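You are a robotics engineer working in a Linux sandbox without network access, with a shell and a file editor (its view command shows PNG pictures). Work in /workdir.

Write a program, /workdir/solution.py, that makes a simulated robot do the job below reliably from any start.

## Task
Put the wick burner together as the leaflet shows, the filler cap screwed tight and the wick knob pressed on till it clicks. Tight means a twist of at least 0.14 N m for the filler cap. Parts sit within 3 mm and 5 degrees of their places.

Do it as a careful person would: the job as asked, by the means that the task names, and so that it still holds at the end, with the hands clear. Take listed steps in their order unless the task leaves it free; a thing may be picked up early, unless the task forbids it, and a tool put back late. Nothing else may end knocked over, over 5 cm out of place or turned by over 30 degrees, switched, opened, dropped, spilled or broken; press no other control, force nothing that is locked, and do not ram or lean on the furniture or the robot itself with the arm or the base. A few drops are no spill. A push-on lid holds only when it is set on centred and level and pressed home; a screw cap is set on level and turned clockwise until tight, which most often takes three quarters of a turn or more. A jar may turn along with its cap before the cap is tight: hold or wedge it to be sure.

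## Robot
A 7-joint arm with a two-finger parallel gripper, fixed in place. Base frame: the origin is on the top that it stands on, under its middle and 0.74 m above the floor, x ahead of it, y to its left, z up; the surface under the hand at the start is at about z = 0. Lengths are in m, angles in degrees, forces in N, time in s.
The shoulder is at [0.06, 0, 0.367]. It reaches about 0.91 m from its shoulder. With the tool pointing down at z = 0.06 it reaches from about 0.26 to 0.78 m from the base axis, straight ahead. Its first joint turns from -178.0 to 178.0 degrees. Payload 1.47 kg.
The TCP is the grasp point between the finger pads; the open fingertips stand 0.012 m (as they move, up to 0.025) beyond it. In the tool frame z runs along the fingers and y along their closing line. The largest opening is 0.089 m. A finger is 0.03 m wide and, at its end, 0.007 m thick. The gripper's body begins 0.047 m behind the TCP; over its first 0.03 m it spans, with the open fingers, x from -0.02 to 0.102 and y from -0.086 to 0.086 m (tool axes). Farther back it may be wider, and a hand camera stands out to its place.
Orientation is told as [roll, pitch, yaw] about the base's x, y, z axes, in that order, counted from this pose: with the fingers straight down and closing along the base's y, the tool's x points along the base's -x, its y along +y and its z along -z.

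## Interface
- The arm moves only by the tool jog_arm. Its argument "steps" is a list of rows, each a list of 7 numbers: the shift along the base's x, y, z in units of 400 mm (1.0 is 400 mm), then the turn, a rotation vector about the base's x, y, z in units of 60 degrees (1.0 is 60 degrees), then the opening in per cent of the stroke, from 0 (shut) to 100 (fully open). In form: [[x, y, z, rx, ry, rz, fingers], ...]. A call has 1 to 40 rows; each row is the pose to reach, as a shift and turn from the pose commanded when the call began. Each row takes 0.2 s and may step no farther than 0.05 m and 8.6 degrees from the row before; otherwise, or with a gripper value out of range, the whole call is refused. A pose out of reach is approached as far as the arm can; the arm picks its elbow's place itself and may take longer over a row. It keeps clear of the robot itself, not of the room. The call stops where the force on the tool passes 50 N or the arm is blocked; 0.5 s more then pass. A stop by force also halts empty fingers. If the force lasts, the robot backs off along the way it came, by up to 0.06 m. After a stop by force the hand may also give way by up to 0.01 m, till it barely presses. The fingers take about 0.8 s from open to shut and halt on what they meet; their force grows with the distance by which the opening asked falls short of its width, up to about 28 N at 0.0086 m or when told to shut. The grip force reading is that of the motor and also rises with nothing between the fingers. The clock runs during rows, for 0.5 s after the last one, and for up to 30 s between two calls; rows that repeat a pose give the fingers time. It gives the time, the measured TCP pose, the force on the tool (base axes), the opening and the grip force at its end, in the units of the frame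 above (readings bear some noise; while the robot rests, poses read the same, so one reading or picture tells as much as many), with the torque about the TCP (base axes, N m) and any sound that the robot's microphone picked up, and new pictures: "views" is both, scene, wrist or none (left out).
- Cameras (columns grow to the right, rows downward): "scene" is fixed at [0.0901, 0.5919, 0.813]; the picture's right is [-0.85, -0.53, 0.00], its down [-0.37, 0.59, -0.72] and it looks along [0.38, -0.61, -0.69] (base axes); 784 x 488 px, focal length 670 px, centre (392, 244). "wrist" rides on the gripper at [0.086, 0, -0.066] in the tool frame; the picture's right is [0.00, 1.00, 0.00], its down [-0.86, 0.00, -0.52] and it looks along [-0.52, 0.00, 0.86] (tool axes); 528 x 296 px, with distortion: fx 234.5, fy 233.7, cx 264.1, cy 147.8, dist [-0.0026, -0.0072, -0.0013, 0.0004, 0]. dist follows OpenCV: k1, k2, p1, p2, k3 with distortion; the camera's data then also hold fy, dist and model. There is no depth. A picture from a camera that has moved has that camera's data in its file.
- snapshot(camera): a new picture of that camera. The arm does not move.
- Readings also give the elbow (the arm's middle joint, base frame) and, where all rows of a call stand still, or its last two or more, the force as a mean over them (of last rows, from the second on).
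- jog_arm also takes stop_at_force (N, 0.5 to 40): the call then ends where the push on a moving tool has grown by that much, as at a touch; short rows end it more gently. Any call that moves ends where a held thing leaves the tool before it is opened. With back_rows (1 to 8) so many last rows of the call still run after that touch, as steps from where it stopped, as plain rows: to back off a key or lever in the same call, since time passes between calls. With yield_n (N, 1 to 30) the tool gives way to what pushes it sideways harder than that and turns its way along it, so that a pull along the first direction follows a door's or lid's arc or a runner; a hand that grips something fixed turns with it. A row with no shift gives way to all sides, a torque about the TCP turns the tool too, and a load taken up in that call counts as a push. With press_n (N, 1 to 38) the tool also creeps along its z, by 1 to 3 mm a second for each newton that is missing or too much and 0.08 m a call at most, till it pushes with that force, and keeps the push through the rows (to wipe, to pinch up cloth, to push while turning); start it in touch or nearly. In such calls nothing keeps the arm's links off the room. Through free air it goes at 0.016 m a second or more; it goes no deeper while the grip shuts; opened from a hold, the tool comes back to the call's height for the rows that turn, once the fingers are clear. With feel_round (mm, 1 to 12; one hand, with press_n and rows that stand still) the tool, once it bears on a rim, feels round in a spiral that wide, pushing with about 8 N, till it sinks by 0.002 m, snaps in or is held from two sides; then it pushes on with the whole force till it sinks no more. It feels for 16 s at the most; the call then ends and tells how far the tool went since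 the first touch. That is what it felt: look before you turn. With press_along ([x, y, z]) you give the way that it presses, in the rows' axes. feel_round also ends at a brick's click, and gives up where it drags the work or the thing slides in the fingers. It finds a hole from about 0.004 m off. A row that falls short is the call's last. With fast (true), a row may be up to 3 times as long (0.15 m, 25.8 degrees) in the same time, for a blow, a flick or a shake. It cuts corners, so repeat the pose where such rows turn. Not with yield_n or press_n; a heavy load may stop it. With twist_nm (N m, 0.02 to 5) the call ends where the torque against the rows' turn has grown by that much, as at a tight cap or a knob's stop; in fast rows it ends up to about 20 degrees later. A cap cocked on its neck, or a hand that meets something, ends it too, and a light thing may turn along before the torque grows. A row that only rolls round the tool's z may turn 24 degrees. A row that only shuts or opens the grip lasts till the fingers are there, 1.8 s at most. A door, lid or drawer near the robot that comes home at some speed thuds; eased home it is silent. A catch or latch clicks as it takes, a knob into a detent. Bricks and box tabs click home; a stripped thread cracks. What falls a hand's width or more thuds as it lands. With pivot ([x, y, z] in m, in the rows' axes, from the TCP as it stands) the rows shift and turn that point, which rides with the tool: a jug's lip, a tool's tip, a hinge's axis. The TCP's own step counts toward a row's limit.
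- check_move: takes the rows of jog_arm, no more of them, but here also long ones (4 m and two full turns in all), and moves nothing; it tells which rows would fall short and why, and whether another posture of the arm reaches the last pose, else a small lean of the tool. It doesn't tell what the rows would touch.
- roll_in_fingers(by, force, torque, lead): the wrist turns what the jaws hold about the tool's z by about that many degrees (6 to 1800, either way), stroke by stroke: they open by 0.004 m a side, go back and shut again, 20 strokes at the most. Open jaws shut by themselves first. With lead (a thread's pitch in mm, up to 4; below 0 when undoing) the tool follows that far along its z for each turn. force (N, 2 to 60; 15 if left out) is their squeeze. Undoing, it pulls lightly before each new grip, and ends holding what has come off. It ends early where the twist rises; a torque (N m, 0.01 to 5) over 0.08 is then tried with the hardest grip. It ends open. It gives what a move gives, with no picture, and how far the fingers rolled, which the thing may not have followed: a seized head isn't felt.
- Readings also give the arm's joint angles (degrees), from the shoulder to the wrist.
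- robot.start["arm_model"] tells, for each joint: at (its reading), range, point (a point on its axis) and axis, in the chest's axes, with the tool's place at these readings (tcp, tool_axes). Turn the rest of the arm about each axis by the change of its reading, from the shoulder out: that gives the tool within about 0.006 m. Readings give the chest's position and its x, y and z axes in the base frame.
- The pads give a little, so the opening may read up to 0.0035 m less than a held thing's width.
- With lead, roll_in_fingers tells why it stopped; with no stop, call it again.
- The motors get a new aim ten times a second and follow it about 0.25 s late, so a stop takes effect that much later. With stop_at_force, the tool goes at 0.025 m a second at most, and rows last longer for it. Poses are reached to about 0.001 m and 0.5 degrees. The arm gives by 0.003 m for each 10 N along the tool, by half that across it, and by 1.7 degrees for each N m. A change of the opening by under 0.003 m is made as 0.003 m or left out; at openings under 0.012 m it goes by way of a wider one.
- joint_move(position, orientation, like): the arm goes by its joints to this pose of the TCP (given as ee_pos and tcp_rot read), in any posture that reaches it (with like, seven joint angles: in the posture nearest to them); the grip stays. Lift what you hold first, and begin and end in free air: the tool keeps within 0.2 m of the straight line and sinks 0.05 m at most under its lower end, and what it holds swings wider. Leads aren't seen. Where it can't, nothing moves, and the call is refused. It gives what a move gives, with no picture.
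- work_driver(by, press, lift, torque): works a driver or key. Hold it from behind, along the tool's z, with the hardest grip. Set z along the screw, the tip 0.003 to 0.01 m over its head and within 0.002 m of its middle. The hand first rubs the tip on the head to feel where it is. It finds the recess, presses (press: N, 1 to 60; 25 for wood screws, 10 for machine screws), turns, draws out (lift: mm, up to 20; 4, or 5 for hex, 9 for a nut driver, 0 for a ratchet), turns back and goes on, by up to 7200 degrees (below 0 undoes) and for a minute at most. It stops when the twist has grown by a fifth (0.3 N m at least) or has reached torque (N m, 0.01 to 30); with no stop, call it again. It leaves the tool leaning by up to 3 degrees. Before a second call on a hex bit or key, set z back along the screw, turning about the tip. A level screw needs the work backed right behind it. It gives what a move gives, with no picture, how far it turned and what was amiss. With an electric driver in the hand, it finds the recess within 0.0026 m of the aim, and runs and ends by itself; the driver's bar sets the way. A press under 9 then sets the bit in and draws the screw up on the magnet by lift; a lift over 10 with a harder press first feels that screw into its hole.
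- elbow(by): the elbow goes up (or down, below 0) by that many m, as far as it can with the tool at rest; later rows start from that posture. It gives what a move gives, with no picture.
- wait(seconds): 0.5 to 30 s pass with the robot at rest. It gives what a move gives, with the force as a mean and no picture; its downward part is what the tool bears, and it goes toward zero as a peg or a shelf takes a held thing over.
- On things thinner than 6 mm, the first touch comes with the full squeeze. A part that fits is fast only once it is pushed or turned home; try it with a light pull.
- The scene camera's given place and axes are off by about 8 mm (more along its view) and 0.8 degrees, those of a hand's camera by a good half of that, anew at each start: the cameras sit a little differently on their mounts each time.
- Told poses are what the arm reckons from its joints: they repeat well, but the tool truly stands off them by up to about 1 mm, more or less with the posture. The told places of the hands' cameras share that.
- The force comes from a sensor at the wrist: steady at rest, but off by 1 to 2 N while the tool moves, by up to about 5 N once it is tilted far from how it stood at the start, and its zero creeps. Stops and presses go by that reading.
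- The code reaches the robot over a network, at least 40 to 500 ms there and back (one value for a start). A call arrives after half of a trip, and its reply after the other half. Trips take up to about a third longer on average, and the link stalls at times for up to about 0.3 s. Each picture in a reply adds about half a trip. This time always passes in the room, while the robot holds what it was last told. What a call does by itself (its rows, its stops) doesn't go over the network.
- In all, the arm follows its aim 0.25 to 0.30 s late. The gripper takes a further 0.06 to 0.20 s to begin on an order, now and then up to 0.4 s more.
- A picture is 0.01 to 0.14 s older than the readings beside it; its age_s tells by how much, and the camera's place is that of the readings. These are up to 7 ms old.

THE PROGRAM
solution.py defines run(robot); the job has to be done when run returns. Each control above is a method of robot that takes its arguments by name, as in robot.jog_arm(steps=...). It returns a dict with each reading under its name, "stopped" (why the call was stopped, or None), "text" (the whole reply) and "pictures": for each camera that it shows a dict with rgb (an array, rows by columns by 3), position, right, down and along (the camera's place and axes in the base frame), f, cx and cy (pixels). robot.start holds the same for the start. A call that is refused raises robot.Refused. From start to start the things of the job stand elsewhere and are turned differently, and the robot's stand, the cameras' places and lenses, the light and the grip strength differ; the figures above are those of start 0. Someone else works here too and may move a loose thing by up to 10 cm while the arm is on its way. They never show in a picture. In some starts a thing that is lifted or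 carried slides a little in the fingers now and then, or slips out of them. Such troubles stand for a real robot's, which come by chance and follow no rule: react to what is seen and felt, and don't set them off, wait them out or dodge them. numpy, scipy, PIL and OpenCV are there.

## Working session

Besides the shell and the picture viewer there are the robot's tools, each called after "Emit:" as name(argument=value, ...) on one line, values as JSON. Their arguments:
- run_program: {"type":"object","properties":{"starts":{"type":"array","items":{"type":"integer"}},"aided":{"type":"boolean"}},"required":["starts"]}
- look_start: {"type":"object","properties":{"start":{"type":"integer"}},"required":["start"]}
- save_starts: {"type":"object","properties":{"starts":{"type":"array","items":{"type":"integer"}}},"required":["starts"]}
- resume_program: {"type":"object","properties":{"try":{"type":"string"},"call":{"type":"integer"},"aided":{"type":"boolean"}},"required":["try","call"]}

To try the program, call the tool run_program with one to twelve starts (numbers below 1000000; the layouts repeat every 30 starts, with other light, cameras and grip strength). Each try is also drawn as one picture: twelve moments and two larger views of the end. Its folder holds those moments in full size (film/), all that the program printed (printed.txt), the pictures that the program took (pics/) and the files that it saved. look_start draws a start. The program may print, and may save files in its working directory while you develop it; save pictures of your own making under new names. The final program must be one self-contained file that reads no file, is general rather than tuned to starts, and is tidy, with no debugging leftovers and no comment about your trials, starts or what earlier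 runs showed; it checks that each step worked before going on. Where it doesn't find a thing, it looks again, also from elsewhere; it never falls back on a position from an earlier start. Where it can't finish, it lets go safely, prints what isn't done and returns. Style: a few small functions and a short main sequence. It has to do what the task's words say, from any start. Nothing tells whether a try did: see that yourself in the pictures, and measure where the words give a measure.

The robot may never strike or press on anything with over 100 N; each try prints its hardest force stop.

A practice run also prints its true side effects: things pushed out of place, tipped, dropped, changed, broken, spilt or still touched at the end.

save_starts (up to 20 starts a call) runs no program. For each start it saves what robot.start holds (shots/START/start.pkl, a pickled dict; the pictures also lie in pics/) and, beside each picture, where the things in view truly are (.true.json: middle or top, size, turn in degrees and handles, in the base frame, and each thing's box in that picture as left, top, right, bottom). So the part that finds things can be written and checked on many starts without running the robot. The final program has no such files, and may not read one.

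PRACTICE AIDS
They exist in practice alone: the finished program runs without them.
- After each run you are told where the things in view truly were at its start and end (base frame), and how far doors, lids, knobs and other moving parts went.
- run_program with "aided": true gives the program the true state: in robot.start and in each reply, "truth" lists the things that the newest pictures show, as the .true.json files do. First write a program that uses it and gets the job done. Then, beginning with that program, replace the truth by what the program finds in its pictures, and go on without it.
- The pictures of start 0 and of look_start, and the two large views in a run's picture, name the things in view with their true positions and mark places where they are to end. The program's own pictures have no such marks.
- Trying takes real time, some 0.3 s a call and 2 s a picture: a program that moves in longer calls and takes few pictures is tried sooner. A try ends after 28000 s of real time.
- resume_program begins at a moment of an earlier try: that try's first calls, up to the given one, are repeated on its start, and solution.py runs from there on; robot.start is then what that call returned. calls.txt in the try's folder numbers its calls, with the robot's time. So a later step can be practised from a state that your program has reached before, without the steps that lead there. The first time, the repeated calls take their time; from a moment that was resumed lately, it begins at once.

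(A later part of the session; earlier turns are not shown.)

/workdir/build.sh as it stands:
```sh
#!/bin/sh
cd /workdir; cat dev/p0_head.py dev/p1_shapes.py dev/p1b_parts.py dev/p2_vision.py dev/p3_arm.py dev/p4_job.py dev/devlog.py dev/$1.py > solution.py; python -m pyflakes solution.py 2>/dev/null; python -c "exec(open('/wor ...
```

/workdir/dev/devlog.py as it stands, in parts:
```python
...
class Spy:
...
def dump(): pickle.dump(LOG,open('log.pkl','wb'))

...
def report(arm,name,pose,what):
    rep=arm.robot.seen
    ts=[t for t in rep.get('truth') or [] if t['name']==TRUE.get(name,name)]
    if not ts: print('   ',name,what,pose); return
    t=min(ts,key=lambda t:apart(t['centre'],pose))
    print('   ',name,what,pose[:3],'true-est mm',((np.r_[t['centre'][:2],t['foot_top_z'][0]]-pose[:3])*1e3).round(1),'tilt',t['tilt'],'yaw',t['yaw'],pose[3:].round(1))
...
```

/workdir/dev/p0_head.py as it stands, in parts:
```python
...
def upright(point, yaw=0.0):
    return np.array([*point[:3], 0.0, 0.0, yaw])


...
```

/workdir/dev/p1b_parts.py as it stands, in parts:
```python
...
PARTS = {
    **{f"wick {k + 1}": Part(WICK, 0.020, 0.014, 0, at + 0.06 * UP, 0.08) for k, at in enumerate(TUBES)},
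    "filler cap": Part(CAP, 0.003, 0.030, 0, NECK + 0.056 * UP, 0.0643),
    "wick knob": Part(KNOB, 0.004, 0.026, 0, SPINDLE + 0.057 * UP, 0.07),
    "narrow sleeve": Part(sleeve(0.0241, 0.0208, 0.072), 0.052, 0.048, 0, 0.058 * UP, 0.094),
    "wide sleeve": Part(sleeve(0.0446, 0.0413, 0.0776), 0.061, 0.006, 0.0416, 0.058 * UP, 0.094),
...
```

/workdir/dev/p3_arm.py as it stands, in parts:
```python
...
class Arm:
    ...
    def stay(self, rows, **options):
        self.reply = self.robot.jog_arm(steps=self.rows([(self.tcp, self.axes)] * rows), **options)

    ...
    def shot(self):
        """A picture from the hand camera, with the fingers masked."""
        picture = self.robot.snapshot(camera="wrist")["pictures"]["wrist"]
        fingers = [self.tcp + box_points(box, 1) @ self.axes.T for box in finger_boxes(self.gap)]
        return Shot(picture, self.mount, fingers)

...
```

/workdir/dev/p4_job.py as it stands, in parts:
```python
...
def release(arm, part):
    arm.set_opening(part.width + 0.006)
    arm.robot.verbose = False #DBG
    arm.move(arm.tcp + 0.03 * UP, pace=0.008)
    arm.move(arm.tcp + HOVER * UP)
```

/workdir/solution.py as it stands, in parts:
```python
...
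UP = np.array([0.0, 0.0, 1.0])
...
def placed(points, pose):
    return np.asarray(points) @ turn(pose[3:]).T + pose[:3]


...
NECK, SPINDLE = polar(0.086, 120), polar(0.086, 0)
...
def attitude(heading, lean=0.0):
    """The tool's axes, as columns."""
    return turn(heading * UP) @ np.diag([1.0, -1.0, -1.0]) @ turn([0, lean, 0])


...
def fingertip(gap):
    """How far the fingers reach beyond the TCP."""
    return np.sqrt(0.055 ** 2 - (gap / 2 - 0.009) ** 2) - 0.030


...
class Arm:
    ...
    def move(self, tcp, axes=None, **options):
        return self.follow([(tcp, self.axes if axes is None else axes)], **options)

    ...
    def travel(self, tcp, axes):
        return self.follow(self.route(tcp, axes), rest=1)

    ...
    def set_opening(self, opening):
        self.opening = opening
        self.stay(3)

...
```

View /workdir/tmp/a.png

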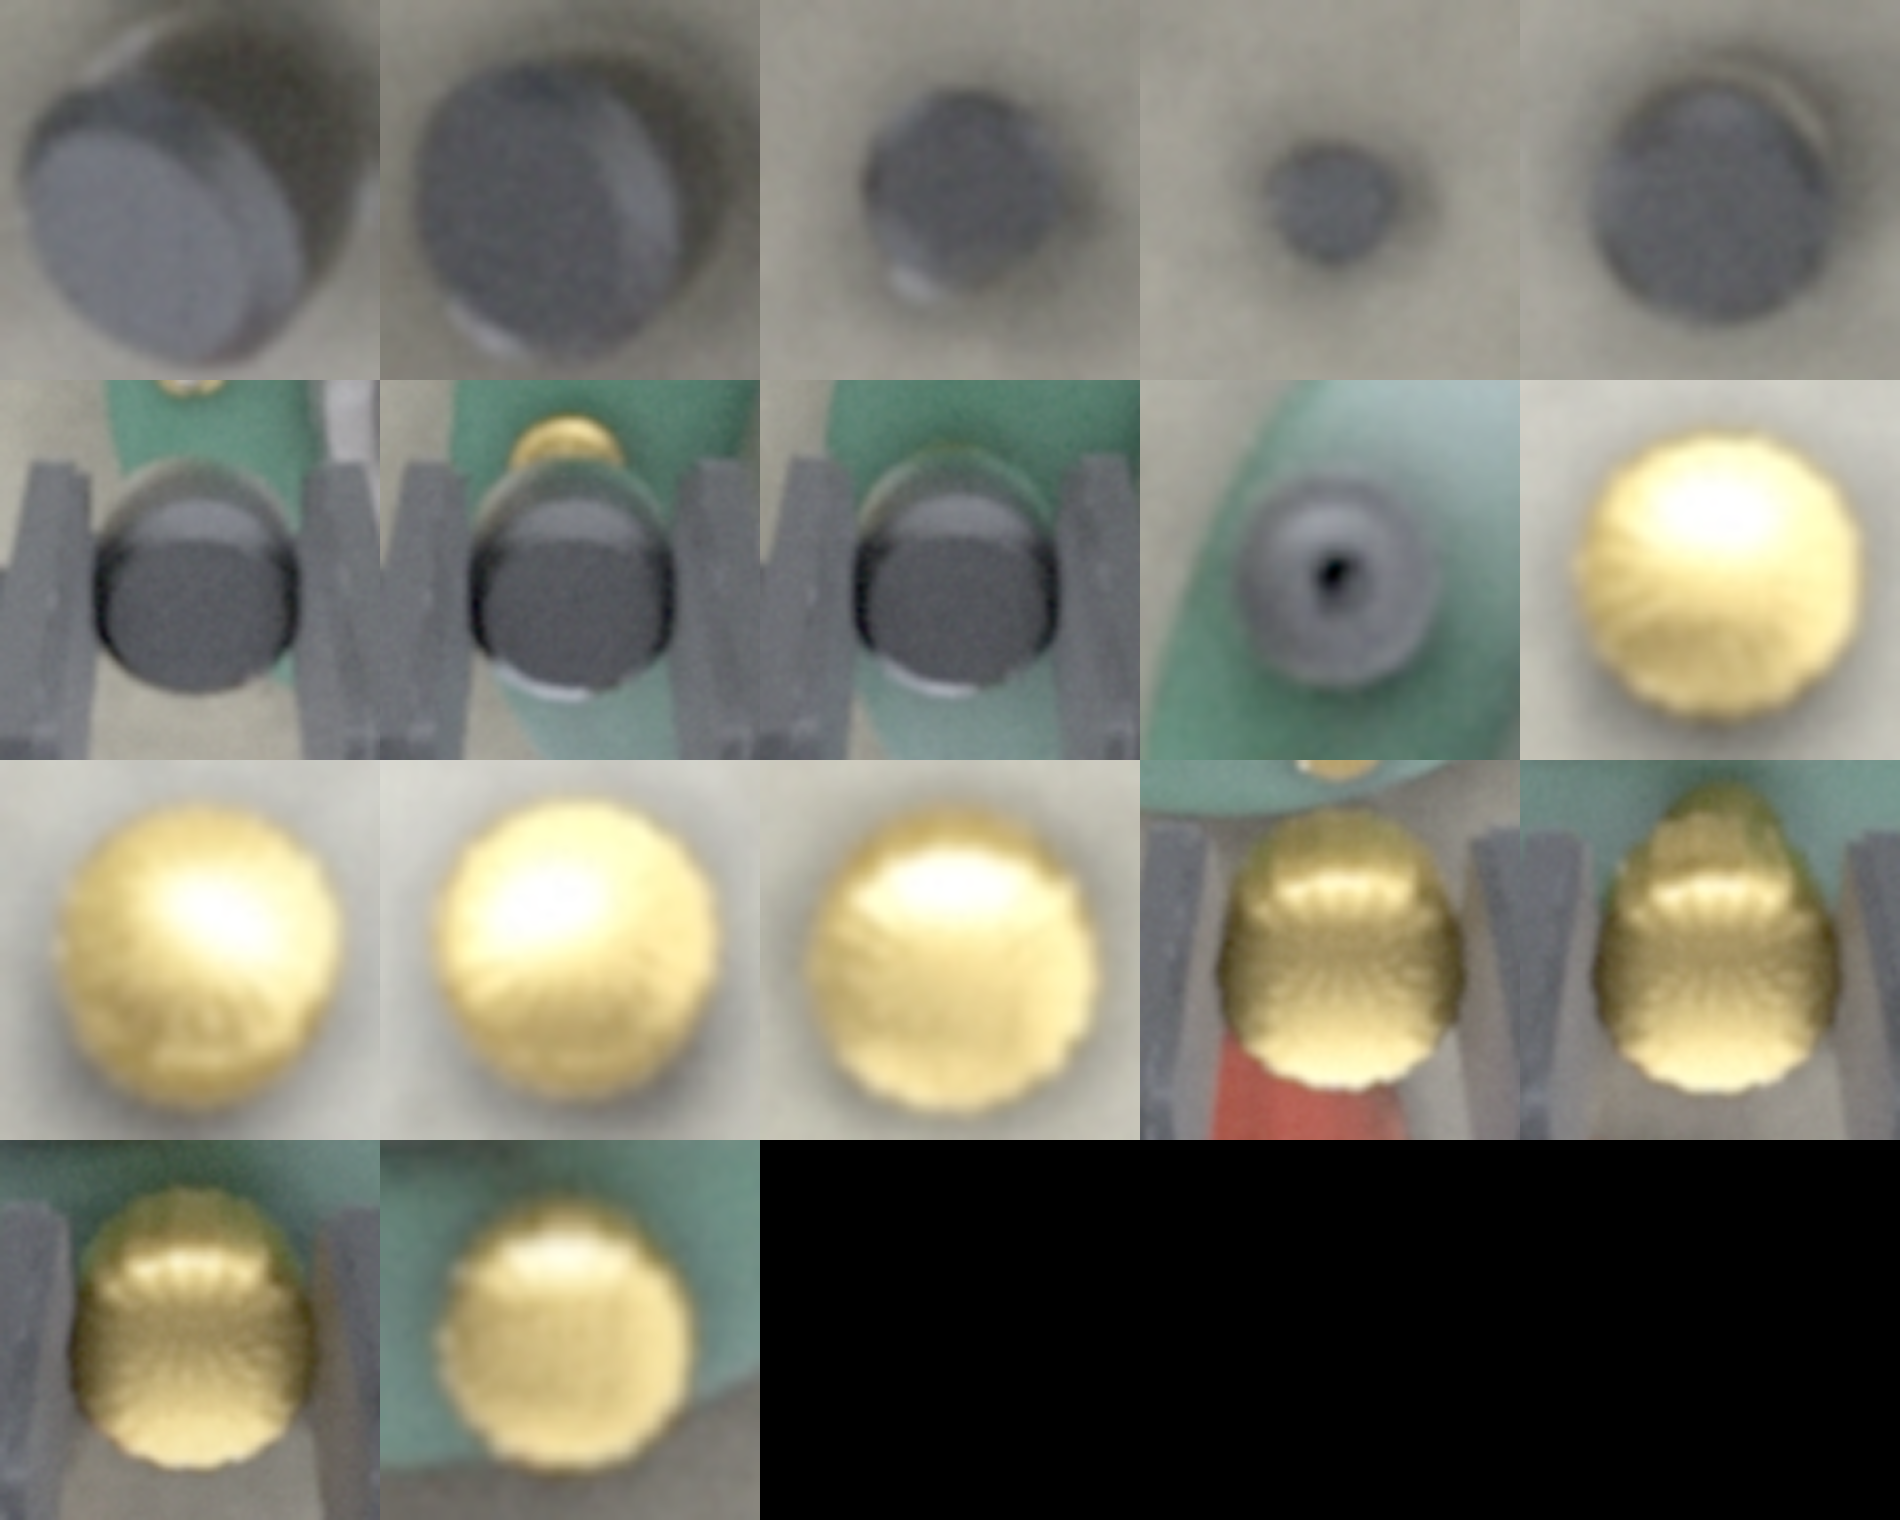

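```bash
cd /workdir; sed -n 55,62p runs/010_start0/calls.txt | cut -c1-150; cat > dev/e8.py <<'E'
def run(robot):
    robot=Spy(robot); arm=Arm(robot); arm.opening=0; robot.verbose=True
    try:
        arm.stay(3,press_n=8,press_along=[0,0,-1],feel_round=4)
        print(arm.reply['text']); print(arm.reply.keys())
        arm.shot(); report(arm,'wick knob',upright([.515,-.0246,.057]),'felt')
        for f in (10,15,20,25,30,38):
            arm.stay(6,press_n=f,press_along=[0,0,-1])
            arm.shot(); report(arm,'wick knob',upright([.515,-.0246,.057]),'pressed')
            if 'click' in arm.reply['text']: break
        release(arm,PARTS['wick knob'])
        arm.shot(); report(arm,'wick knob',upright([.515,-.0246,.057]),'done')
    finally: dump()
E
./build.sh e8
```

```text
55 98.8 s snapshot
56 100.8 s jog_arm
57 101.0 s snapshot
58 102.7 s jog_arm
59 104.6 s jog_arm
60 104.8 s snapshot
61 106.5 s jog_arm
62 108.0 s jog_arm
```

Emit:
resume_program(try="010_start0", call=59, aided=true)

```text
start 0: the program ran to its end; ended at 129 s after 18 calls; force stops 0; side effects: none; picture: runs/011_start0/film.png
truly, at the start (base frame, m): stove tank middle [0.501, -0.11, 0.086], turned 171.0 degrees; stove wick middle [0.367, 0.105, 0.025], turned -174.0 degrees; stove wick middle [0.331, 0.101, 0.025], turned -174.0 degrees; stove wick middle [0.295, 0.097, 0.025], turned -174.0 degrees; stove wick middle [0.371, 0.069, 0.025], turned -174.0 degrees; stove wick middle [0.335, 0.065, 0.025], turned -174.0 degrees; stove wick middle [0.299, 0.061, 0.025], turned -174.0 degrees; narrow burner sleeve middle [0.647, 0.085, 0.036], turned -175.0 degrees; flame spreader middle [0.733, 0.088, 0.012], turned -157.0 degrees; wide burner sleeve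 middle [0.687, -0.095, 0.039], turned -179.0 degrees; wind shield middle [0.258, -0.111, 0.049], turned 175.0 degrees; pan support middle [0.851, -0.244, 0.013], turned 164.0 degrees; filler cap middle [0.822, 0.021, 0.009], turned -162.0 degrees; wick knob middle [0.205, 0.031, 0.011], turned -149.0 degrees; wick holder middle [0.333, 0.083, 0.011], turned -174.0 degrees
truly, at the end (base frame, m): stove tank middle [0.5, -0.109, 0.086], turned 171.0 degrees; stove wick middle [0.367, 0.105, 0.025], turned -174.0 degrees; stove wick middle [0.331, 0.101, 0.025], turned -174.0 degrees; stove wick middle [0.295, 0.097, 0.025], turned -174.0 degrees; stove wick middle [0.371, 0.069, 0.025], turned -174.0 degrees; stove wick middle [0.335, 0.065, 0.025], turned -174.0 degrees; stove wick middle [0.299, 0.061, 0.025], turned -174.0 degrees; narrow burner sleeve middle [0.647, 0.085, 0.036], turned -175.0 degrees; flame spreader middle [0.733, 0.088, 0.012], turned -157.0 degrees; wide burner sleeve middle [0.687, -0.095, 0.039], turned -179.0 degrees; wind shield middle [0.258, -0.111, 0.049], turned 175.0 degrees; pan support middle [0.851, -0.244, 0.013], turned 164.0 degrees; filler cap middle [0.42, -0.14, 0.068], turned -159.0 degrees; wick knob middle [0.514, -0.024, 0.069], turned -49.0 degrees; wick holder middle [0.333, 0.083, 0.011], turned -174.0 degrees; leaflet middle [0.359, -0.372, 0.133], turned 173.0 degrees
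irst touch: [-0.0035, 0.0012, -0.0102]
chest position: [-0.0002, 0.0001, 0.3671]
chest axes: [[1.0, 0.0, 0.0], [0.0, 1.0, 0.0], [0.0, 0.0, 1.0]]
stopped in row 3: it sank and bears again, or is held from two sides; the commanded pose is now the measured one
dict_keys(['stopped', 'text', 'time_s', 'ee_pos', 'tcp_rot', 'force', 'mean force', 'ft_torque', 'finger_gap', 'grip_force', 'joint angles', 'elbow', "joints allow a turn about the tool's z of", 'the tool went since the first touch', 'chest position', 'chest axes', 'stopped in row 3', 'truth', 'pictures'])
    wick knob felt [ 0.515  -0.0246  0.057 ] true-est mm [-1.   0.6  2. ] tilt 1 yaw -46.0 [0. 0. 0.]
  #3 jog_ t=112 [0.5093, -0.0234, 0.0908] [0.3, 16.8, 173.9] F [-3.7, -1.7, 9.9] T [0.0, 0.07, -0.01] gap 0.0257 27.4 {'press_n': 10, 'press_along': [0, 0, -1]} 
    wick knob pressed [ 0.515  -0.0246  0.057 ] true-est mm [0.  0.6 2. ] tilt 1 yaw -46.0 [0. 0. 0.]
  #5 jog_ t=114 [0.5094, -0.0235, 0.0907] [0.3, 16.9, 173.9] F [-5.5, -2.4, 14.6] T [-0.02, 0.11, -0.01] gap 0.0257 28.0 {'press_n': 15, 'press_along': [0, 0, -1]} 
    wick knob pressed [ 0.515  -0.0246  0.057 ] true-est mm [0.  0.6 2. ] tilt 1 yaw -46.0 [0. 0. 0.]
  #7 jog_ t=116 [0.5095, -0.0235, 0.0905] [0.5, 17.0, 174.0] F [-8.4, -3.5, 21.6] T [-0.09, 0.12, -0.02] gap 0.0257 27.8 {'press_n': 20, 'press_along': [0, 0, -1]} 
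    wick knob pressed [ 0.515  -0.0246  0.057 ] true-est mm [0.  0.6 2. ] tilt 0 yaw -46.0 [0. 0. 0.]
  #9 jog_ t=119 [0.51, -0.0238, 0.0897] [0.5, 17.1, 174.0] F [-9.3, -4.1, 24.9] T [-0.11, 0.12, -0.01] gap 0.0257 27.8 {'press_n': 25, 'press_along': [0, 0, -1]} 
    wick knob pressed [ 0.515  -0.0246  0.057 ] true-est mm [0.  0.6 2. ] tilt 1 yaw -47.0 [0. 0. 0.]
  #11 jog_ t=121 [0.5106, -0.0238, 0.0877] [0.6, 17.3, 174.1] F [-8.6, -4.7, 29.6] T [-0.17, 0.1, -0.03] gap 0.0257 27.5 {'press_n': 30, 'press_along': [0, 0, -1]} 
    wick knob pressed [ 0.515  -0.0246  0.057 ] true-est mm [0.  0.6 2. ] tilt 1 yaw -48.0 [0. 0. 0.]
  #13 jog_ t=123 [0.5115, -0.0242, 0.0804] [0.2, 17.5, 173.9] F [-9.1, -6.5, 37.9] T [0.07, 0.08, -0.02] gap 0.0257 27.7 {'press_n': 38, 'press_along': [0, 0, -1]} ['heard: snap']
    wick knob pressed [ 0.515  -0.0246  0.057 ] true-est mm [0.  0.6 1. ] tilt 1 yaw -49.0 [0. 0. 0.]
  #15 jog_ t=126 [0.511, -0.0235, 0.0809] [0.1, 17.7, 173.9] F [0.3, 2.4, 1.4] T [-0.01, 0.02, -0.01] gap 0.032 0.0  
    wick knob done [ 0.515  -0.0246  0.057 ] true-est mm [-1.   0.6  1. ] tilt 0 yaw -49.0 [0. 0. 0.]
```

```bash
cd /workdir; cat $(ls -d runs/* | tail -1)/printed.txt | cut -c1-450
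```

```text
  #1 jog_ t=110 [0.509, -0.0233, 0.091] [0.3, 16.7, 173.8] F [-0.2, -0.5, 1.2] T [0.0, 0.02, 0.01] gap 0.0257 27.5 {'press_n': 8, 'press_along': [0, 0, -1], 'feel_round': 4} ['the tool went since the first touch: [-0.0035, 0.0012, -0.0102]', 'stopped in row 3: it sank and bears again, or is held from two sides; the commanded pose is now the measured one']
time_s: 110.2
ee_pos: [0.509, -0.0233, 0.091]
tcp_rot: [0.3, 16.7, 173.8]
force: [-0.2, -0.5, 1.2]
mean force: [-0.35, -1.06, 6.77]
ft_torque: [0.0, 0.02, 0.01]
finger_gap: 0.0257
grip_force: 27.5
joint angles: [100.5, -57.9, -109.8, 137.1, -98.3, 46.2, 66.9]
elbow: [0.156, -0.2441, 0.508]
joints allow a turn about the tool's z of: [110.0, -240.0]
the tool went since the first touch: [-0.0035, 0.0012, -0.0102]
chest position: [-0.0002, 0.0001, 0.3671]
chest axes: [[1.0, 0.0, 0.0], [0.0, 1.0, 0.0], [0.0, 0.0, 1.0]]
stopped in row 3: it sank and bears again, or is held from two sides; the commanded pose is now the measured one
dict_keys(['stopped', 'text', 'time_s', 'ee_pos', 'tcp_rot', 'force', 'mean force', 'ft_torque', 'finger_gap', 'grip_force', 'joint angles', 'elbow', "joints allow a turn about the tool's z of", 'the tool went since the first touch', 'chest position', 'chest axes', 'stopped in row 3', 'truth', 'pictures'])
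    wick knob felt [ 0.515  -0.0246  0.057 ] true-est mm [-1.   0.6  2. ] tilt 1 yaw -46.0 [0. 0. 0.]
  #3 jog_ t=112 [0.5093, -0.0234, 0.0908] [0.3, 16.8, 173.9] F [-3.7, -1.7, 9.9] T [0.0, 0.07, -0.01] gap 0.0257 27.4 {'press_n': 10, 'press_along': [0, 0, -1]} 
    wick knob pressed [ 0.515  -0.0246  0.057 ] true-est mm [0.  0.6 2. ] tilt 1 yaw -46.0 [0. 0. 0.]
  #5 jog_ t=114 [0.5094, -0.0235, 0.0907] [0.3, 16.9, 173.9] F [-5.5, -2.4, 14.6] T [-0.02, 0.11, -0.01] gap 0.0257 28.0 {'press_n': 15, 'press_along': [0, 0, -1]} 
    wick knob pressed [ 0.515  -0.0246  0.057 ] true-est mm [0.  0.6 2. ] tilt 1 yaw -46.0 [0. 0. 0.]
  #7 jog_ t=116 [0.5095, -0.0235, 0.0905] [0.5, 17.0, 174.0] F [-8.4, -3.5, 21.6] T [-0.09, 0.12, -0.02] gap 0.0257 27.8 {'press_n': 20, 'press_along': [0, 0, -1]} 
    wick knob pressed [ 0.515  -0.0246  0.057 ] true-est mm [0.  0.6 2. ] tilt 0 yaw -46.0 [0. 0. 0.]
  #9 jog_ t=119 [0.51, -0.0238, 0.0897] [0.5, 17.1, 174.0] F [-9.3, -4.1, 24.9] T [-0.11, 0.12, -0.01] gap 0.0257 27.8 {'press_n': 25, 'press_along': [0, 0, -1]} 
    wick knob pressed [ 0.515  -0.0246  0.057 ] true-est mm [0.  0.6 2. ] tilt 1 yaw -47.0 [0. 0. 0.]
  #11 jog_ t=121 [0.5106, -0.0238, 0.0877] [0.6, 17.3, 174.1] F [-8.6, -4.7, 29.6] T [-0.17, 0.1, -0.03] gap 0.0257 27.5 {'press_n': 30, 'press_along': [0, 0, -1]} 
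    wick knob pressed [ 0.515  -0.0246  0.057 ] true-est mm [0.  0.6 2. ] tilt 1 yaw -48.0 [0. 0. 0.]
  #13 jog_ t=123 [0.5115, -0.0242, 0.0804] [0.2, 17.5, 173.9] F [-9.1, -6.5, 37.9] T [0.07, 0.08, -0.02] gap 0.0257 27.7 {'press_n': 38, 'press_along': [0, 0, -1]} ['heard: snap']
    wick knob pressed [ 0.515  -0.0246  0.057 ] true-est mm [0.  0.6 1. ] tilt 1 yaw -49.0 [0. 0. 0.]
  #15 jog_ t=126 [0.511, -0.0235, 0.0809] [0.1, 17.7, 173.9] F [0.3, 2.4, 1.4] T [-0.01, 0.02, -0.01] gap 0.032 0.0  
    wick knob done [ 0.515  -0.0246  0.057 ] true-est mm [-1.   0.6  1. ] tilt 0 yaw -49.0 [0. 0. 0.]
```

```bash
cd /workdir
cat > dev/e8.py <<'E'
def run(robot):
    robot=Spy(robot); arm=Arm(robot); robot.verbose=True
    tank=upright([0.5008,-0.1097,0],80.65); neck=placed(NECK,tank); out=tank[5]+120
    cap=upright(neck+0.059*UP)
    try:
        arm.opening=0.037
        tcp=neck+(0.063+fingertip(0.03))*UP
        h0,h1=out+90,out-20
        arm.travel(tcp+0.03*UP,attitude(h0))
        for k in range(6):
            arm.move(tcp,attitude(h0),pace=0.004,rest=1,stop_at_force=4)
            arm.set_opening(0)
            for j in range(1,5):
                ok=arm.move(arm.tcp,attitude(h0+(h1-h0)*j/4),twist_nm=0.16,press_n=4)
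                if not ok: break
            arm.shot(); report(arm,'filler cap',cap,'stroke'); print([t for t in robot.seen['truth'] if t['name'] in('filler cap','stove tank')])
            if not ok: arm.reply=robot.wait(seconds=1); print(arm.reply['text'])
            arm.set_opening(0.037)
            arm.move(tcp+0.008*UP); 
            if not ok: break
            arm.move(tcp+0.008*UP,attitude(h0))
    finally: dump()
E
./build.sh e8
```

```text
(no output)
```

Emit:
resume_program(try="010_start0", call=39, aided=true)

```text
start 0: the program ran to its end; ended at 170 s after 62 calls; force stops 0; side effects: none; picture: runs/012_start0/film.png
truly, at the start (base frame, m): stove tank middle [0.501, -0.11, 0.086], turned 171.0 degrees; stove wick middle [0.367, 0.105, 0.025], turned -174.0 degrees; stove wick middle [0.331, 0.101, 0.025], turned -174.0 degrees; stove wick middle [0.295, 0.097, 0.025], turned -174.0 degrees; stove wick middle [0.371, 0.069, 0.025], turned -174.0 degrees; stove wick middle [0.335, 0.065, 0.025], turned -174.0 degrees; stove wick middle [0.299, 0.061, 0.025], turned -174.0 degrees; narrow burner sleeve middle [0.647, 0.085, 0.036], turned -175.0 degrees; flame spreader middle [0.733, 0.088, 0.012], turned -157.0 degrees; wide burner sleeve middle [0.687, -0.095, 0.039], turned -179.0 degrees; wind shield middle [0.258, -0.111, 0.049], turned 175.0 degrees; pan support middle [0.851, -0.244, 0.013], turned 164.0 degrees; filler cap middle [0.822, 0.021, 0.009], turned -162.0 degrees; wick knob middle [0.205, 0.031, 0.011], turned -149.0 degrees; wick holder middle [0.333, 0.083, 0.011], turned -174.0 degrees
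truly, at the end (base frame, m): stove tank middle [0.501, -0.109, 0.086], turned 171.0 degrees; stove wick middle [0.367, 0.105, 0.025], turned -174.0 degrees; stove wick middle [0.331, 0.101, 0.025], turned -174.0 degrees; stove wick middle [0.295, 0.097, 0.025], turned -174.0 degrees; stove wick middle [0.371, 0.069, 0.025], turned -174.0 degrees; stove wick middle [0.335, 0.065, 0.025], turned -174.0 degrees; stove wick middle [0.299, 0.061, 0.025], turned -174.0 degrees; narrow burner sleeve middle [0.647, 0.085, 0.036], turned -175.0 degrees; flame spreader middle [0.733, 0.088, 0.012], turned -157.0 degrees; wide burner sleeve middle [0.687, -0.095, 0.039], turned -179.0 degrees; wind shield middle [0.258, -0.111, 0.049], turned 175.0 degrees; pan support middle [0.851, -0.244, 0.013], turned 164.0 degrees; filler cap middle [0.42, -0.14, 0.064], turned -103.0 degrees; wick knob middle [0.205, 0.031, 0.011], turned -149.0 degrees; leaflet middle [0.359, -0.372, 0.133], turned 173.0 degrees; wick holder middle [0.333, 0.083, 0.011], turned -174.0 degrees
6, 'press_n': 4} 
  #48 jog_ t=149 [0.4201, -0.1398, 0.0867] [0.2, 0.0, 0.3] F [-1.8, 0.7, 3.9] T [0.02, 0.06, 0.04] gap 0.0304 28.1 {'twist_nm': 0.16, 'press_n': 4} 
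    filler cap stroke [ 0.4203 -0.14    0.059 ] true-est mm [-0.3  0.  -3. ] tilt 0 yaw 10.0 [0. 0. 0.]
[{'name': 'stove tank', 'centre': [0.501, -0.109, 0.086], 'size': [0.21, 0.21, 0.172], 'yaw': 171.0, 'tilt': 0, 'foot_top_z': [0.0, 0.172]}, {'name': 'filler cap', 'centre': [0.42, -0.14, 0.065], 'size': [0.031, 0.03, 0.018], 'yaw': 10.0, 'tilt': 0, 'foot_top_z': [0.056, 0.074]}]
  #50 jog_ t=151 [0.4201, -0.1399, 0.0867] [0.2, 0.0, 0.3] F [0.1, -0.1, 0.2] T [0.0, 0.03, 0.01] gap 0.0364 0.0  
  #51 jog_ t=152 [0.4207, -0.1405, 0.0942] [0.2, -0.1, 0.3] F [0.0, 0.2, 0.3] T [-0.04, 0.0, 0.0] gap 0.0364 0.1  
  #52 jog_ t=155 [0.4199, -0.1394, 0.0955] [-0.2, 0.1, 110.9] F [-0.2, -0.2, 0.0] T [0.02, 0.01, 0.01] gap 0.0364 0.0  
  #53 jog_ t=157 [0.4209, -0.1406, 0.0878] [-0.2, 0.1, 110.7] F [0.3, 0.0, 0.3] T [-0.01, 0.05, 0.02] gap 0.0364 0.1 {'stop_at_force': 4} 
  #54 jog_ t=158 [0.4205, -0.1407, 0.0878] [0.0, -0.5, 110.7] F [-1.6, -0.4, 0.8] T [-0.02, 0.1, 0.01] gap 0.0304 28.9  
  #55 jog_ t=160 [0.4203, -0.1402, 0.0877] [0.2, 0.2, 83.0] F [-3.2, -0.3, 3.5] T [-0.04, 0.09, 0.04] gap 0.0304 27.9 {'twist_nm': 0.16, 'press_n': 4} 
  #56 jog_ t=161 [0.42, -0.1401, 0.0874] [0.1, 0.2, 55.9] F [-3.6, 0.9, 4.6] T [-0.01, 0.14, 0.05] gap 0.0304 28.0 {'twist_nm': 0.16, 'press_n': 4} 
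  #57 jog_ t=163 [0.4199, -0.14, 0.0872] [0.0, 0.1, 28.0] F [-2.9, 0.1, 1.8] T [-0.02, 0.09, 0.03] gap 0.0299 27.8 {'twist_nm': 0.16, 'press_n': 4} 
  #58 jog_ t=164 [0.4199, -0.1398, 0.0872] [-0.1, 0.2, 0.4] F [-3.4, 0.4, 2.4] T [0.01, 0.14, 0.04] gap 0.0299 27.9 {'twist_nm': 0.16, 'press_n': 4} 
    filler cap stroke [ 0.4203 -0.14    0.059 ] true-est mm [-0.3  0.  -4. ] tilt 0 yaw -102.0 [0. 0. 0.]
[{'name': 'stove tank', 'centre': [0.501, -0.109, 0.086], 'size': [0.21, 0.21, 0.172], 'yaw': 171.0, 'tilt': 0, 'foot_top_z': [0.0, 0.172]}, {'name': 'filler cap', 'centre': [0.42, -0.14, 0.064], 'size': [0.031, 0.03, 0.018], 'yaw': -102.0, 'tilt': 0, 'foot_top_z': [0.055, 0.073]}]
  #60 jog_ t=166 [0.4212, -0.14, 0.0871] [-0.6, 0.0, 0.4] F [0.2, 0.1, 0.2] T [-0.02, 0.03, -0.01] gap 0.0372 0.0  
  #61 jog_ t=166 [0.4189, -0.1398, 0.0951] [-0.5, 0.0, 0.4] F [0.3, 0.2, 0.1] T [-0.02, 0.03, 0.0] gap 0.0372 0.0  
  #62 jog_ t=170 [0.421, -0.1404, 0.0962] [0.1, 0.0, 110.9] F [0.1, 0.0, 0.2] T [-0.02, 0.01, 0.01] gap 0.0372 0.1
```

```bash
cd /workdir; cat $(ls -d runs/* | tail -1)/printed.txt | cut -c1-330 | head -60
```

```text
  #1 jog_ t=77 [0.4204, -0.1398, 0.208] [0.3, -0.4, 110.9] F [0.1, 0.0, 0.1] T [0.0, 0.02, 0.01] gap 0.036 0.0  
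  #2 jog_ t=78 [0.4202, -0.14, 0.1184] [-0.2, 0.0, 110.5] F [0.2, 0.2, 0.3] T [-0.03, 0.02, 0.0] gap 0.036 0.1  
  #3 jog_ t=80 [0.4205, -0.1399, 0.0873] [-0.2, 0.0, 110.9] F [0.1, 0.1, 0.2] T [-0.02, 0.02, 0.0] gap 0.036 0.0 {'stop_at_force': 4} 
  #4 jog_ t=82 [0.4204, -0.14, 0.0874] [-0.1, 0.0, 110.9] F [-0.2, -0.2, 0.6] T [-0.01, 0.05, 0.01] gap 0.0308 28.0  
  #5 jog_ t=84 [0.4205, -0.14, 0.0872] [0.0, 0.1, 83.3] F [-1.4, 0.1, 3.3] T [-0.01, 0.01, 0.03] gap 0.0308 27.5 {'twist_nm': 0.16, 'press_n': 4} 
  #6 jog_ t=85 [0.4205, -0.14, 0.0871] [0.0, 0.1, 55.3] F [-1.4, 0.1, 3.3] T [0.02, 0.0, 0.03] gap 0.0308 27.8 {'twist_nm': 0.16, 'press_n': 4} 
  #7 jog_ t=87 [0.4205, -0.1399, 0.0869] [0.0, 0.1, 28.4] F [-1.2, 0.0, 3.5] T [-0.01, 0.01, 0.04] gap 0.0308 27.8 {'twist_nm': 0.16, 'press_n': 4} 
  #8 jog_ t=88 [0.4205, -0.1399, 0.0868] [0.0, 0.1, 0.5] F [-0.9, 0.4, 3.7] T [0.01, 0.04, 0.04] gap 0.0308 27.5 {'twist_nm': 0.16, 'press_n': 4} 
    filler cap stroke [ 0.4203 -0.14    0.059 ] true-est mm [-0.3  0.  -1. ] tilt 0 yaw 90.0 [0. 0. 0.]
[{'name': 'stove tank', 'centre': [0.5, -0.109, 0.086], 'size': [0.21, 0.21, 0.172], 'yaw': 171.0, 'tilt': 0, 'foot_top_z': [0.0, 0.172]}, {'name': 'filler cap', 'centre': [0.42, -0.14, 0.067], 'size': [0.031, 0.03, 0.018], 'yaw': 90.0, 'tilt': 0, 'foot_top_z': [0.058, 0.076]}]
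  #10 jog_ t=90 [0.42, -0.1399, 0.0858] [0.2, -0.1, 0.4] F [0.3, 0.0, 0.0] T [-0.01, 0.06, 0.02] gap 0.0367 0.0  
  #11 jog_ t=91 [0.4196, -0.1401, 0.095] [0.2, -0.1, 0.4] F [-0.1, 0.1, 0.1] T [0.0, 0.0, 0.0] gap 0.0367 0.1  
  #12 jog_ t=94 [0.4209, -0.14, 0.0957] [-0.2, -0.1, 110.9] F [0.3, -0.1, 0.0] T [-0.01, 0.05, 0.01] gap 0.0367 0.1  
  #13 jog_ t=96 [0.4206, -0.14, 0.0879] [0.2, 0.0, 110.8] F [0.1, 0.0, 0.2] T [0.01, 0.02, 0.01] gap 0.0367 0.0 {'stop_at_force': 4} 
  #14 jog_ t=97 [0.4204, -0.1401, 0.0879] [0.3, 0.0, 110.4] F [-1.2, -0.5, 0.5] T [-0.03, 0.05, -0.01] gap 0.0308 27.5  
  #15 jog_ t=99 [0.4202, -0.1402, 0.0877] [0.1, -0.1, 83.2] F [-4.3, -0.4, 6.5] T [-0.05, 0.19, 0.03] gap 0.0308 28.0 {'twist_nm': 0.16, 'press_n': 4} 
  #16 jog_ t=100 [0.4201, -0.14, 0.0876] [0.0, 0.4, 55.9] F [-4.4, -0.3, 6.2] T [0.0, 0.06, 0.03] gap 0.0308 28.0 {'twist_nm': 0.16, 'press_n': 4} 
  #17 jog_ t=102 [0.4197, -0.14, 0.0875] [-0.1, -0.1, 27.9] F [-3.5, -0.6, 4.4] T [-0.03, 0.04, 0.03] gap 0.0308 27.7 {'twist_nm': 0.16, 'press_n': 4} 
  #18 jog_ t=103 [0.4197, -0.1398, 0.0873] [-0.1, 0.1, 0.8] F [-3.4, -0.8, 3.7] T [0.05, 0.05, 0.04] gap 0.0308 28.1 {'twist_nm': 0.16, 'press_n': 4} 
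    filler cap stroke [ 0.4203 -0.14    0.059 ] true-est mm [-0.3  0.  -2. ] tilt 0 yaw -19.0 [0. 0. 0.]
[{'name': 'stove tank', 'centre': [0.501, -0.109, 0.086], 'size': [0.21, 0.21, 0.172], 'yaw': 171.0, 'tilt': 0, 'foot_top_z': [0.0, 0.172]}, {'name': 'filler cap', 'centre': [0.42, -0.14, 0.066], 'size': [0.031, 0.03, 0.018], 'yaw': -19.0, 'tilt': 0, 'foot_top_z': [0.057, 0.075]}]
  #20 jog_ t=105 [0.4196, -0.1399, 0.0873] [-0.1, 0.0, 0.9] F [0.1, -0.1, 0.3] T [0.03, 0.02, 0.02] gap 0.0367 0.0  
  #21 jog_ t=106 [0.4211, -0.1398, 0.0947] [-0.1, 0.0, 0.9] F [0.1, 0.0, 0.2] T [-0.01, 0.01, 0.0] gap 0.0367 0.1  
  #22 jog_ t=110 [0.4206, -0.1404, 0.0962] [0.0, -0.1, 110.6] F [0.3, -0.1, 0.2] T [0.0, 0.02, 0.01] gap 0.0367 0.1  
  #23 jog_ t=111 [0.4201, -0.1395, 0.0874] [0.0, -0.2, 110.5] F [0.2, 0.1, 0.2] T [-0.02, 0.03, 0.0] gap 0.0367 0.1 {'stop_at_force': 4} 
  #24 jog_ t=113 [0.4198, -0.1397, 0.0874] [0.0, -0.2, 110.5] F [-0.8, -0.4, 0.7] T [-0.03, 0.08, 0.0] gap 0.0308 28.1  
  #25 jog_ t=114 [0.42, -0.1395, 0.0872] [0.0, 0.2, 83.4] F [-1.7, -0.4, 3.3] T [0.0, 0.04, 0.02] gap 0.0308 28.3 {'twist_nm': 0.16, 'press_n': 4} 
  #26 jog_ t=116 [0.4202, -0.1396, 0.0871] [0.0, 0.2, 55.3] F [-1.3, 0.3, 3.4] T [-0.02, 0.06, 0.04] gap 0.0308 28.1 {'twist_nm': 0.16, 'press_n': 4} 
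  #27 jog_ t=117 [0.4202, -0.1398, 0.0869] [0.0, -0.2, 28.4] F [-1.4, 0.5, 3.6] T [0.01, 0.04, 0.04] gap 0.0308 28.0 {'twist_nm': 0.16, 'press_n': 4} 
  #28 jog_ t=118 [0.4205, -0.1399, 0.0867] [0.0, -0.2, 0.5] F [-1.3, 0.2, 4.0] T [0.0, 0.06, 0.02] gap 0.0308 28.1 {'twist_nm': 0.16, 'press_n': 4} 
    filler cap stroke [ 0.4203 -0.14    0.059 ] true-est mm [-0.3  0.  -2. ] tilt 0 yaw -129.0 [0. 0. 0.]
[{'name': 'stove tank', 'centre': [0.501, -0.109, 0.086], 'size': [0.21, 0.21, 0.172], 'yaw': 171.0, 'tilt': 0, 'foot_top_z': [0.0, 0.172]}, {'name': 'filler cap', 'centre': [0.42, -0.14, 0.066], 'size': [0.031, 0.03, 0.018], 'yaw': -129.0, 'tilt': 0, 'foot_top_z': [0.057, 0.075]}]
  #30 jog_ t=120 [0.4204, -0.1399, 0.0866] [0.0, -0.2, 0.4] F [0.0, 0.2, 0.4] T [-0.03, 0.0, 0.0] gap 0.0367 0.0  
  #31 jog_ t=121 [0.4198, -0.1403, 0.0944] [0.0, -0.2, 0.4] F [0.2, 0.2, 0.2] T [-0.03, 0.04, 0.0] gap 0.0367 0.0  
  #32 jog_ t=125 [0.4205, -0.1395, 0.0954] [-0.1, 0.2, 110.7] F [0.1, 0.4, 0.1] T [-0.06, 0.02, 0.01] gap 0.0367 0.1  
  #33 jog_ t=126 [0.4201, -0.1397, 0.0879] [-0.1, 0.2, 110.7] F [0.2, 0.0, 0.2] T [-0.01, 0.03, 0.01] gap 0.0367 0.0 {'stop_at_force': 4} 
  #34 jog_ t=128 [0.4199, -0.14, 0.0881] [0.0, -0.2, 110.8] F [-1.4, 1.1, 1.3] T [0.04, 0.07, 0.0] gap 0.0308 27.8  
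  #35 jog_ t=129 [0.4199, -0.1399, 0.0879] [0.0, 0.0, 82.9] F [-1.6, 1.3, 3.4] T [0.02, 0.06, 0.04] gap 0.0308 28.2 {'twist_nm': 0.16, 'press_n': 4} 
  #36 jog_ t=130 [0.4199, -0.1399, 0.0878] [0.0, 0.0, 55.8] F [-1.6, 1.2, 3.4] T [0.02, 0.09, 0.03] gap 0.0308 28.2 {'twist_nm': 0.16, 'press_n': 4} 
  #37 jog_ t=132 [0.4199, -0.1399, 0.0876] [0.1, -0.1, 28.2] F [-1.7, 0.9, 3.8] T [0.03, 0.04, 0.04] gap 0.0308 27.0 {'twist_nm': 0.16, 'press_n': 4} 
  #38 jog_ t=133 [0.42, -0.1399, 0.0874] [0.1, 0.3, 0.5] F [-1.6, 1.4, 3.6] T [0.0, 0.06, 0.04] gap 0.0308 28.2 {'twist_nm': 0.16, 'press_n': 4} 
    filler cap stroke [ 0.4203 -0.14    0.059 ] true-est mm [-0.3  0.  -3. ] tilt 0 yaw 120.0 [0. 0. 0.]
[{'name': 'stove tank', 'centre': [0.501, -0.109, 0.086], 'size': [0.21, 0.21, 0.172], 'yaw': 171.0, 'tilt': 0, 'foot_top_z': [0.0, 0.172]}, {'name': 'filler cap', 'centre': [0.42, -0.14, 0.065], 'size': [0.031, 0.03, 0.018], 'yaw': 120.0, 'tilt': 0, 'foot_top_z': [0.056, 0.074]}]
  #40 jog_ t=135 [0.42, -0.1399, 0.0874] [0.1, 0.3, 0.6] F [0.1, 0.2, 0.3] T [-0.03, 0.02, 0.0] gap 0.0367 0.0  
  #41 jog_ t=136 [0.4203, -0.14, 0.0941] [0.1, 0.3, 0.5] F [0.3, 0.1, 0.3] T [-0.01, 0.04, 0.01] gap 0.0367 0.1  
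  #42 jog_ t=140 [0.4203, -0.1401, 0.0962] [0.1, 0.0, 110.9] F [0.0, 0.1, 0.3] T [-0.03, 0.03, 0.01] gap 0.0367 0.3  
  #43 jog_ t=141 [0.4206, -0.14, 0.0876] [-0.4, -0.1, 110.4] F [0.1, 0.2, 0.1] T [-0.04, 0.03, 0.01] gap 0.0367 0.0 {'stop_at_force': 4} 
  #44 jog_ t=143 [0.4201, -0.1402, 0.0876] [-0.3, -0.1, 110.4] F [-1.7, -0.6, 0.6] T [-0.04, 0.07, 0.0] gap 0.0304 27.9  
  #45 jog_ t=144 [0.4201, -0.14, 0.0875] [-0.1, 0.1, 83.1] F [-2.0, -0.1, 3.0] T [0.01, 0.05, 0.03] gap 0.0304 27.9 {'twist_nm': 0.16, 'press_n': 4} 
  #46 jog_ t=146 [0.4201, -0.1399, 0.0871] [-0.1, 0.1, 55.8] F [-2.1, 0.2, 3.3] T [-0.03, 0.07, 0.03] gap 0.0304 27.3 {'twist_nm': 0.16, 'press_n': 4} 
  #47 jog_ t=147 [0.4201, -0.1399, 0.0869] [0.2, 0.0, 28.3] F [-2.6, 0.6, 6.9] T [-0.01, 0.06, 0.03] gap 0.0304 27.9 {'twist_nm': 0.16, 'press_n': 4} 
  #48 jog_ t=149 [0.4201, -0.1398, 0.0867] [0.2, 0.0, 0.3] F [-1.8, 0.7, 3.9] T [0.02, 0.06, 0.04] gap 0.0304 28.1 {'twist_nm': 0.16, 'press_n': 4} 
    filler cap stroke [ 0.4203 -0.14    0.059 ] true-est mm [-0.3  0.  -3. ] tilt 0 yaw 10.0 [0. 0. 0.]
[{'name': 'stove tank', 'centre': [0.501, -0.109, 0.086], 'size': [0.21, 0.21, 0.172], 'yaw': 171.0, 'tilt': 0, 'foot_top_z': [0.0, 0.172]}, {'name': 'filler cap', 'centre': [0.42, -0.14, 0.065], 'size': [0.031, 0.03, 0.018], 'yaw': 10.0, 'tilt': 0, 'foot_top_z': [0.056, 0.074]}]
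  #50 jog_ t=151 [0.4201, -0.1399, 0.0867] [0.2, 0.0, 0.3] F [0.1, -0.1, 0.2] T [0.0, 0.03, 0.01] gap 0.0364 0.0  
  #51 jog_ t=152 [0.4207, -0.1405, 0.0942] [0.2, -0.1, 0.3] F [0.0, 0.2, 0.3] T [-0.04, 0.0, 0.0] gap 0.0364 0.1  
  #52 jog_ t=155 [0.4199, -0.1394, 0.0955] [-0.2, 0.1, 110.9] F [-0.2, -0.2, 0.0] T [0.02, 0.01, 0.01] gap 0.0364 0.0  
  #53 jog_ t=157 [0.4209, -0.1406, 0.0878] [-0.2, 0.1, 110.7] F [0.3, 0.0, 0.3] T [-0.01, 0.05, 0.02] gap 0.0364 0.1 {'stop_at_force': 4} 
  #54 jog_ t=158 [0.4205, -0.1407, 0.0878] [0.0, -0.5, 110.7] F [-1.6, -0.4, 0.8] T [-0.02, 0.1, 0.01] gap 0.0304 28.9  
  #55 jog_ t=160 [0.4203, -0.1402, 0.0877] [0.2, 0.2, 83.0] F [-3.2, -0.3, 3.5] T [-0.04, 0.09, 0.04] gap 0.0304 27.9 {'twist_nm': 0.16, 'press_n': 4} 
```

```bash
cd /workdir; tail -2 runs/012_start0/calls.txt; sed -i 's/for k in range(6)/for k in range(12)/; s/; print(\[t for t in robot.seen.*$//' dev/e8.py; ./build.sh e8
```

```text
100 166.5 s jog_arm
101 170.0 s jog_arm
```

Emit:
resume_program(try="012_start0", call=101, aided=true)

```text
start 0: the program ran to its end; ended at 233 s after 40 calls; force stops 0; side effects: none; picture: runs/013_start0/film.png
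truly, at the start (base frame, m): stove tank middle [0.501, -0.11, 0.086], turned 171.0 degrees; stove wick middle [0.367, 0.105, 0.025], turned -174.0 degrees; stove wick middle [0.331, 0.101, 0.025], turned -174.0 degrees; stove wick middle [0.295, 0.097, 0.025], turned -174.0 degrees; stove wick middle [0.371, 0.069, 0.025], turned -174.0 degrees; stove wick middle [0.335, 0.065, 0.025], turned -174.0 degrees; stove wick middle [0.299, 0.061, 0.025], turned -174.0 degrees; narrow burner sleeve middle [0.647, 0.085, 0.036], turned -175.0 degrees; flame spreader middle [0.733, 0.088, 0.012], turned -157.0 degrees; wide burner sleeve middle [0.687, -0.095, 0.039], turned -179.0 degrees; wind shield middle [0.258, -0.111, 0.049], turned 175.0 degrees; pan support middle [0.851, -0.244, 0.013], turned 164.0 degrees; filler cap middle [0.822, 0.021, 0.009], turned -162.0 degrees; wick knob middle [0.205, 0.031, 0.011], turned -149.0 degrees; wick holder middle [0.333, 0.083, 0.011], turned -174.0 degrees
truly, at the end (base frame, m): stove tank middle [0.5, -0.109, 0.086], turned 171.0 degrees; stove wick middle [0.367, 0.105, 0.025], turned -174.0 degrees; stove wick middle [0.331, 0.101, 0.025], turned -174.0 degrees; stove wick middle [0.295, 0.097, 0.025], turned -174.0 degrees; stove wick middle [0.371, 0.069, 0.025], turned -174.0 degrees; stove wick middle [0.335, 0.065, 0.025], turned -174.0 degrees; stove wick middle [0.299, 0.061, 0.025], turned -174.0 degrees; narrow burner sleeve middle [0.647, 0.085, 0.036], turned -175.0 degrees; flame spreader middle [0.733, 0.088, 0.012], turned -157.0 degrees; wide burner sleeve middle [0.687, -0.095, 0.039], turned -179.0 degrees; wind shield middle [0.258, -0.111, 0.049], turned 175.0 degrees; pan support middle [0.851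, -0.244, 0.013], turned 164.0 degrees; filler cap middle [0.42, -0.14, 0.062], turned -148.0 degrees; wick knob middle [0.205, 0.031, 0.011], turned -149.0 degrees; leaflet middle [0.359, -0.372, 0.133], turned 173.0 degrees; wick holder middle [0.333, 0.083, 0.011], turned -174.0 degrees
.02, 0.03] gap 0.0296 27.6 {'twist_nm': 0.16, 'press_n': 4} 
  #26 jog_ t=213 [0.4198, -0.14, 0.087] [-0.1, 0.1, 28.4] F [-3.0, 0.5, 2.3] T [-0.01, 0.04, 0.02] gap 0.0296 28.0 {'twist_nm': 0.16, 'press_n': 4} 
  #27 jog_ t=214 [0.4198, -0.1399, 0.0868] [0.0, 0.1, 0.2] F [-4.4, 1.2, 5.7] T [-0.1, 0.05, 0.04] gap 0.0296 27.9 {'twist_nm': 0.16, 'press_n': 4} 
    filler cap stroke [ 0.4203 -0.14    0.059 ] true-est mm [-0.3  0.  -6. ] tilt 0 yaw -73.0 [0. 0. 0.]
  #29 jog_ t=216 [0.4198, -0.1398, 0.0868] [-0.1, 0.1, 0.2] F [0.1, 0.2, 0.1] T [-0.04, 0.01, 0.01] gap 0.0367 0.1  
  #30 jog_ t=217 [0.421, -0.1399, 0.0947] [-0.1, 0.1, 0.2] F [0.0, 0.1, 0.2] T [0.0, 0.01, 0.01] gap 0.0367 0.0  
  #31 jog_ t=221 [0.4207, -0.1411, 0.0967] [0.0, -0.2, 110.9] F [0.4, -0.1, 0.2] T [0.02, 0.06, 0.01] gap 0.0367 0.1  
  #32 jog_ t=222 [0.4205, -0.1395, 0.0873] [0.1, -0.2, 110.7] F [0.0, -0.1, 0.3] T [0.0, -0.01, 0.02] gap 0.0367 0.1 {'stop_at_force': 4} 
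  #33 jog_ t=224 [0.4201, -0.1395, 0.0871] [0.1, -0.2, 110.6] F [-1.5, -0.4, 0.6] T [-0.02, 0.08, -0.01] gap 0.0299 27.9  
  #34 jog_ t=225 [0.4203, -0.1394, 0.087] [0.1, 0.1, 83.0] F [-1.5, 0.3, 3.6] T [-0.02, 0.08, 0.04] gap 0.0299 28.0 {'twist_nm': 0.16, 'press_n': 4} 
  #35 jog_ t=227 [0.4206, -0.1395, 0.0866] [-0.1, 0.0, 55.8] F [-2.8, 0.4, 6.3] T [-0.01, 0.09, 0.02] gap 0.0299 27.9 {'twist_nm': 0.16, 'press_n': 4} 
  #36 jog_ t=228 [0.4209, -0.1395, 0.0865] [-0.2, 0.0, 33.7] F [-0.7, 0.3, 0.8] T [-0.02, 0.04, -0.14] gap 0.0299 27.7 {'twist_nm': 0.16, 'press_n': 4} ['stopped in row 4: the torque grew by the amount asked; the commanded pose is now the measured one']
    filler cap stroke [ 0.4203 -0.14    0.059 ] true-est mm [-0.3  0.  -6. ] tilt 0 yaw -148.0 [0. 0. 0.]
  #38 wait t=230 [0.4209, -0.1395, 0.0865] [-0.2, 0.0, 33.7] F [0.2, 0.4, 0.4] T [-0.03, 0.03, -0.15] gap 0.0299 27.6 {'seconds': 1} 
time_s: 230.2
ee_pos: [0.4209, -0.1395, 0.0865]
tcp_rot: [-0.2, 0.0, 33.7]
force: [0.2, 0.4, 0.4]
mean force: [0.02, 0.32, 0.42]
ft_torque: [-0.03, 0.03, -0.15]
finger_gap: 0.0299
grip_force: 27.6
joint angles: [18.7, 20.2, -34.8, 144.6, 32.1, 21.5, 101.7]
elbow: [0.204, 0.0171, 0.627]
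chest position: [-0.0002, 0.0001, 0.3671]
chest axes: [[1.0, 0.0, 0.0], [0.0, 1.0, 0.0], [0.0, 0.0, 1.0]]
  #39 jog_ t=232 [0.421, -0.1395, 0.0865] [-0.2, 0.0, 34.2] F [0.2, 0.1, 0.2] T [-0.02, 0.04, 0.02] gap 0.0367 0.0  
  #40 jog_ t=233 [0.4197, -0.1397, 0.0953] [-0.2, 0.0, 34.2] F [0.2, 0.1, 0.0] T [-0.02, 0.04, 0.02] gap 0.0367 0.1
```

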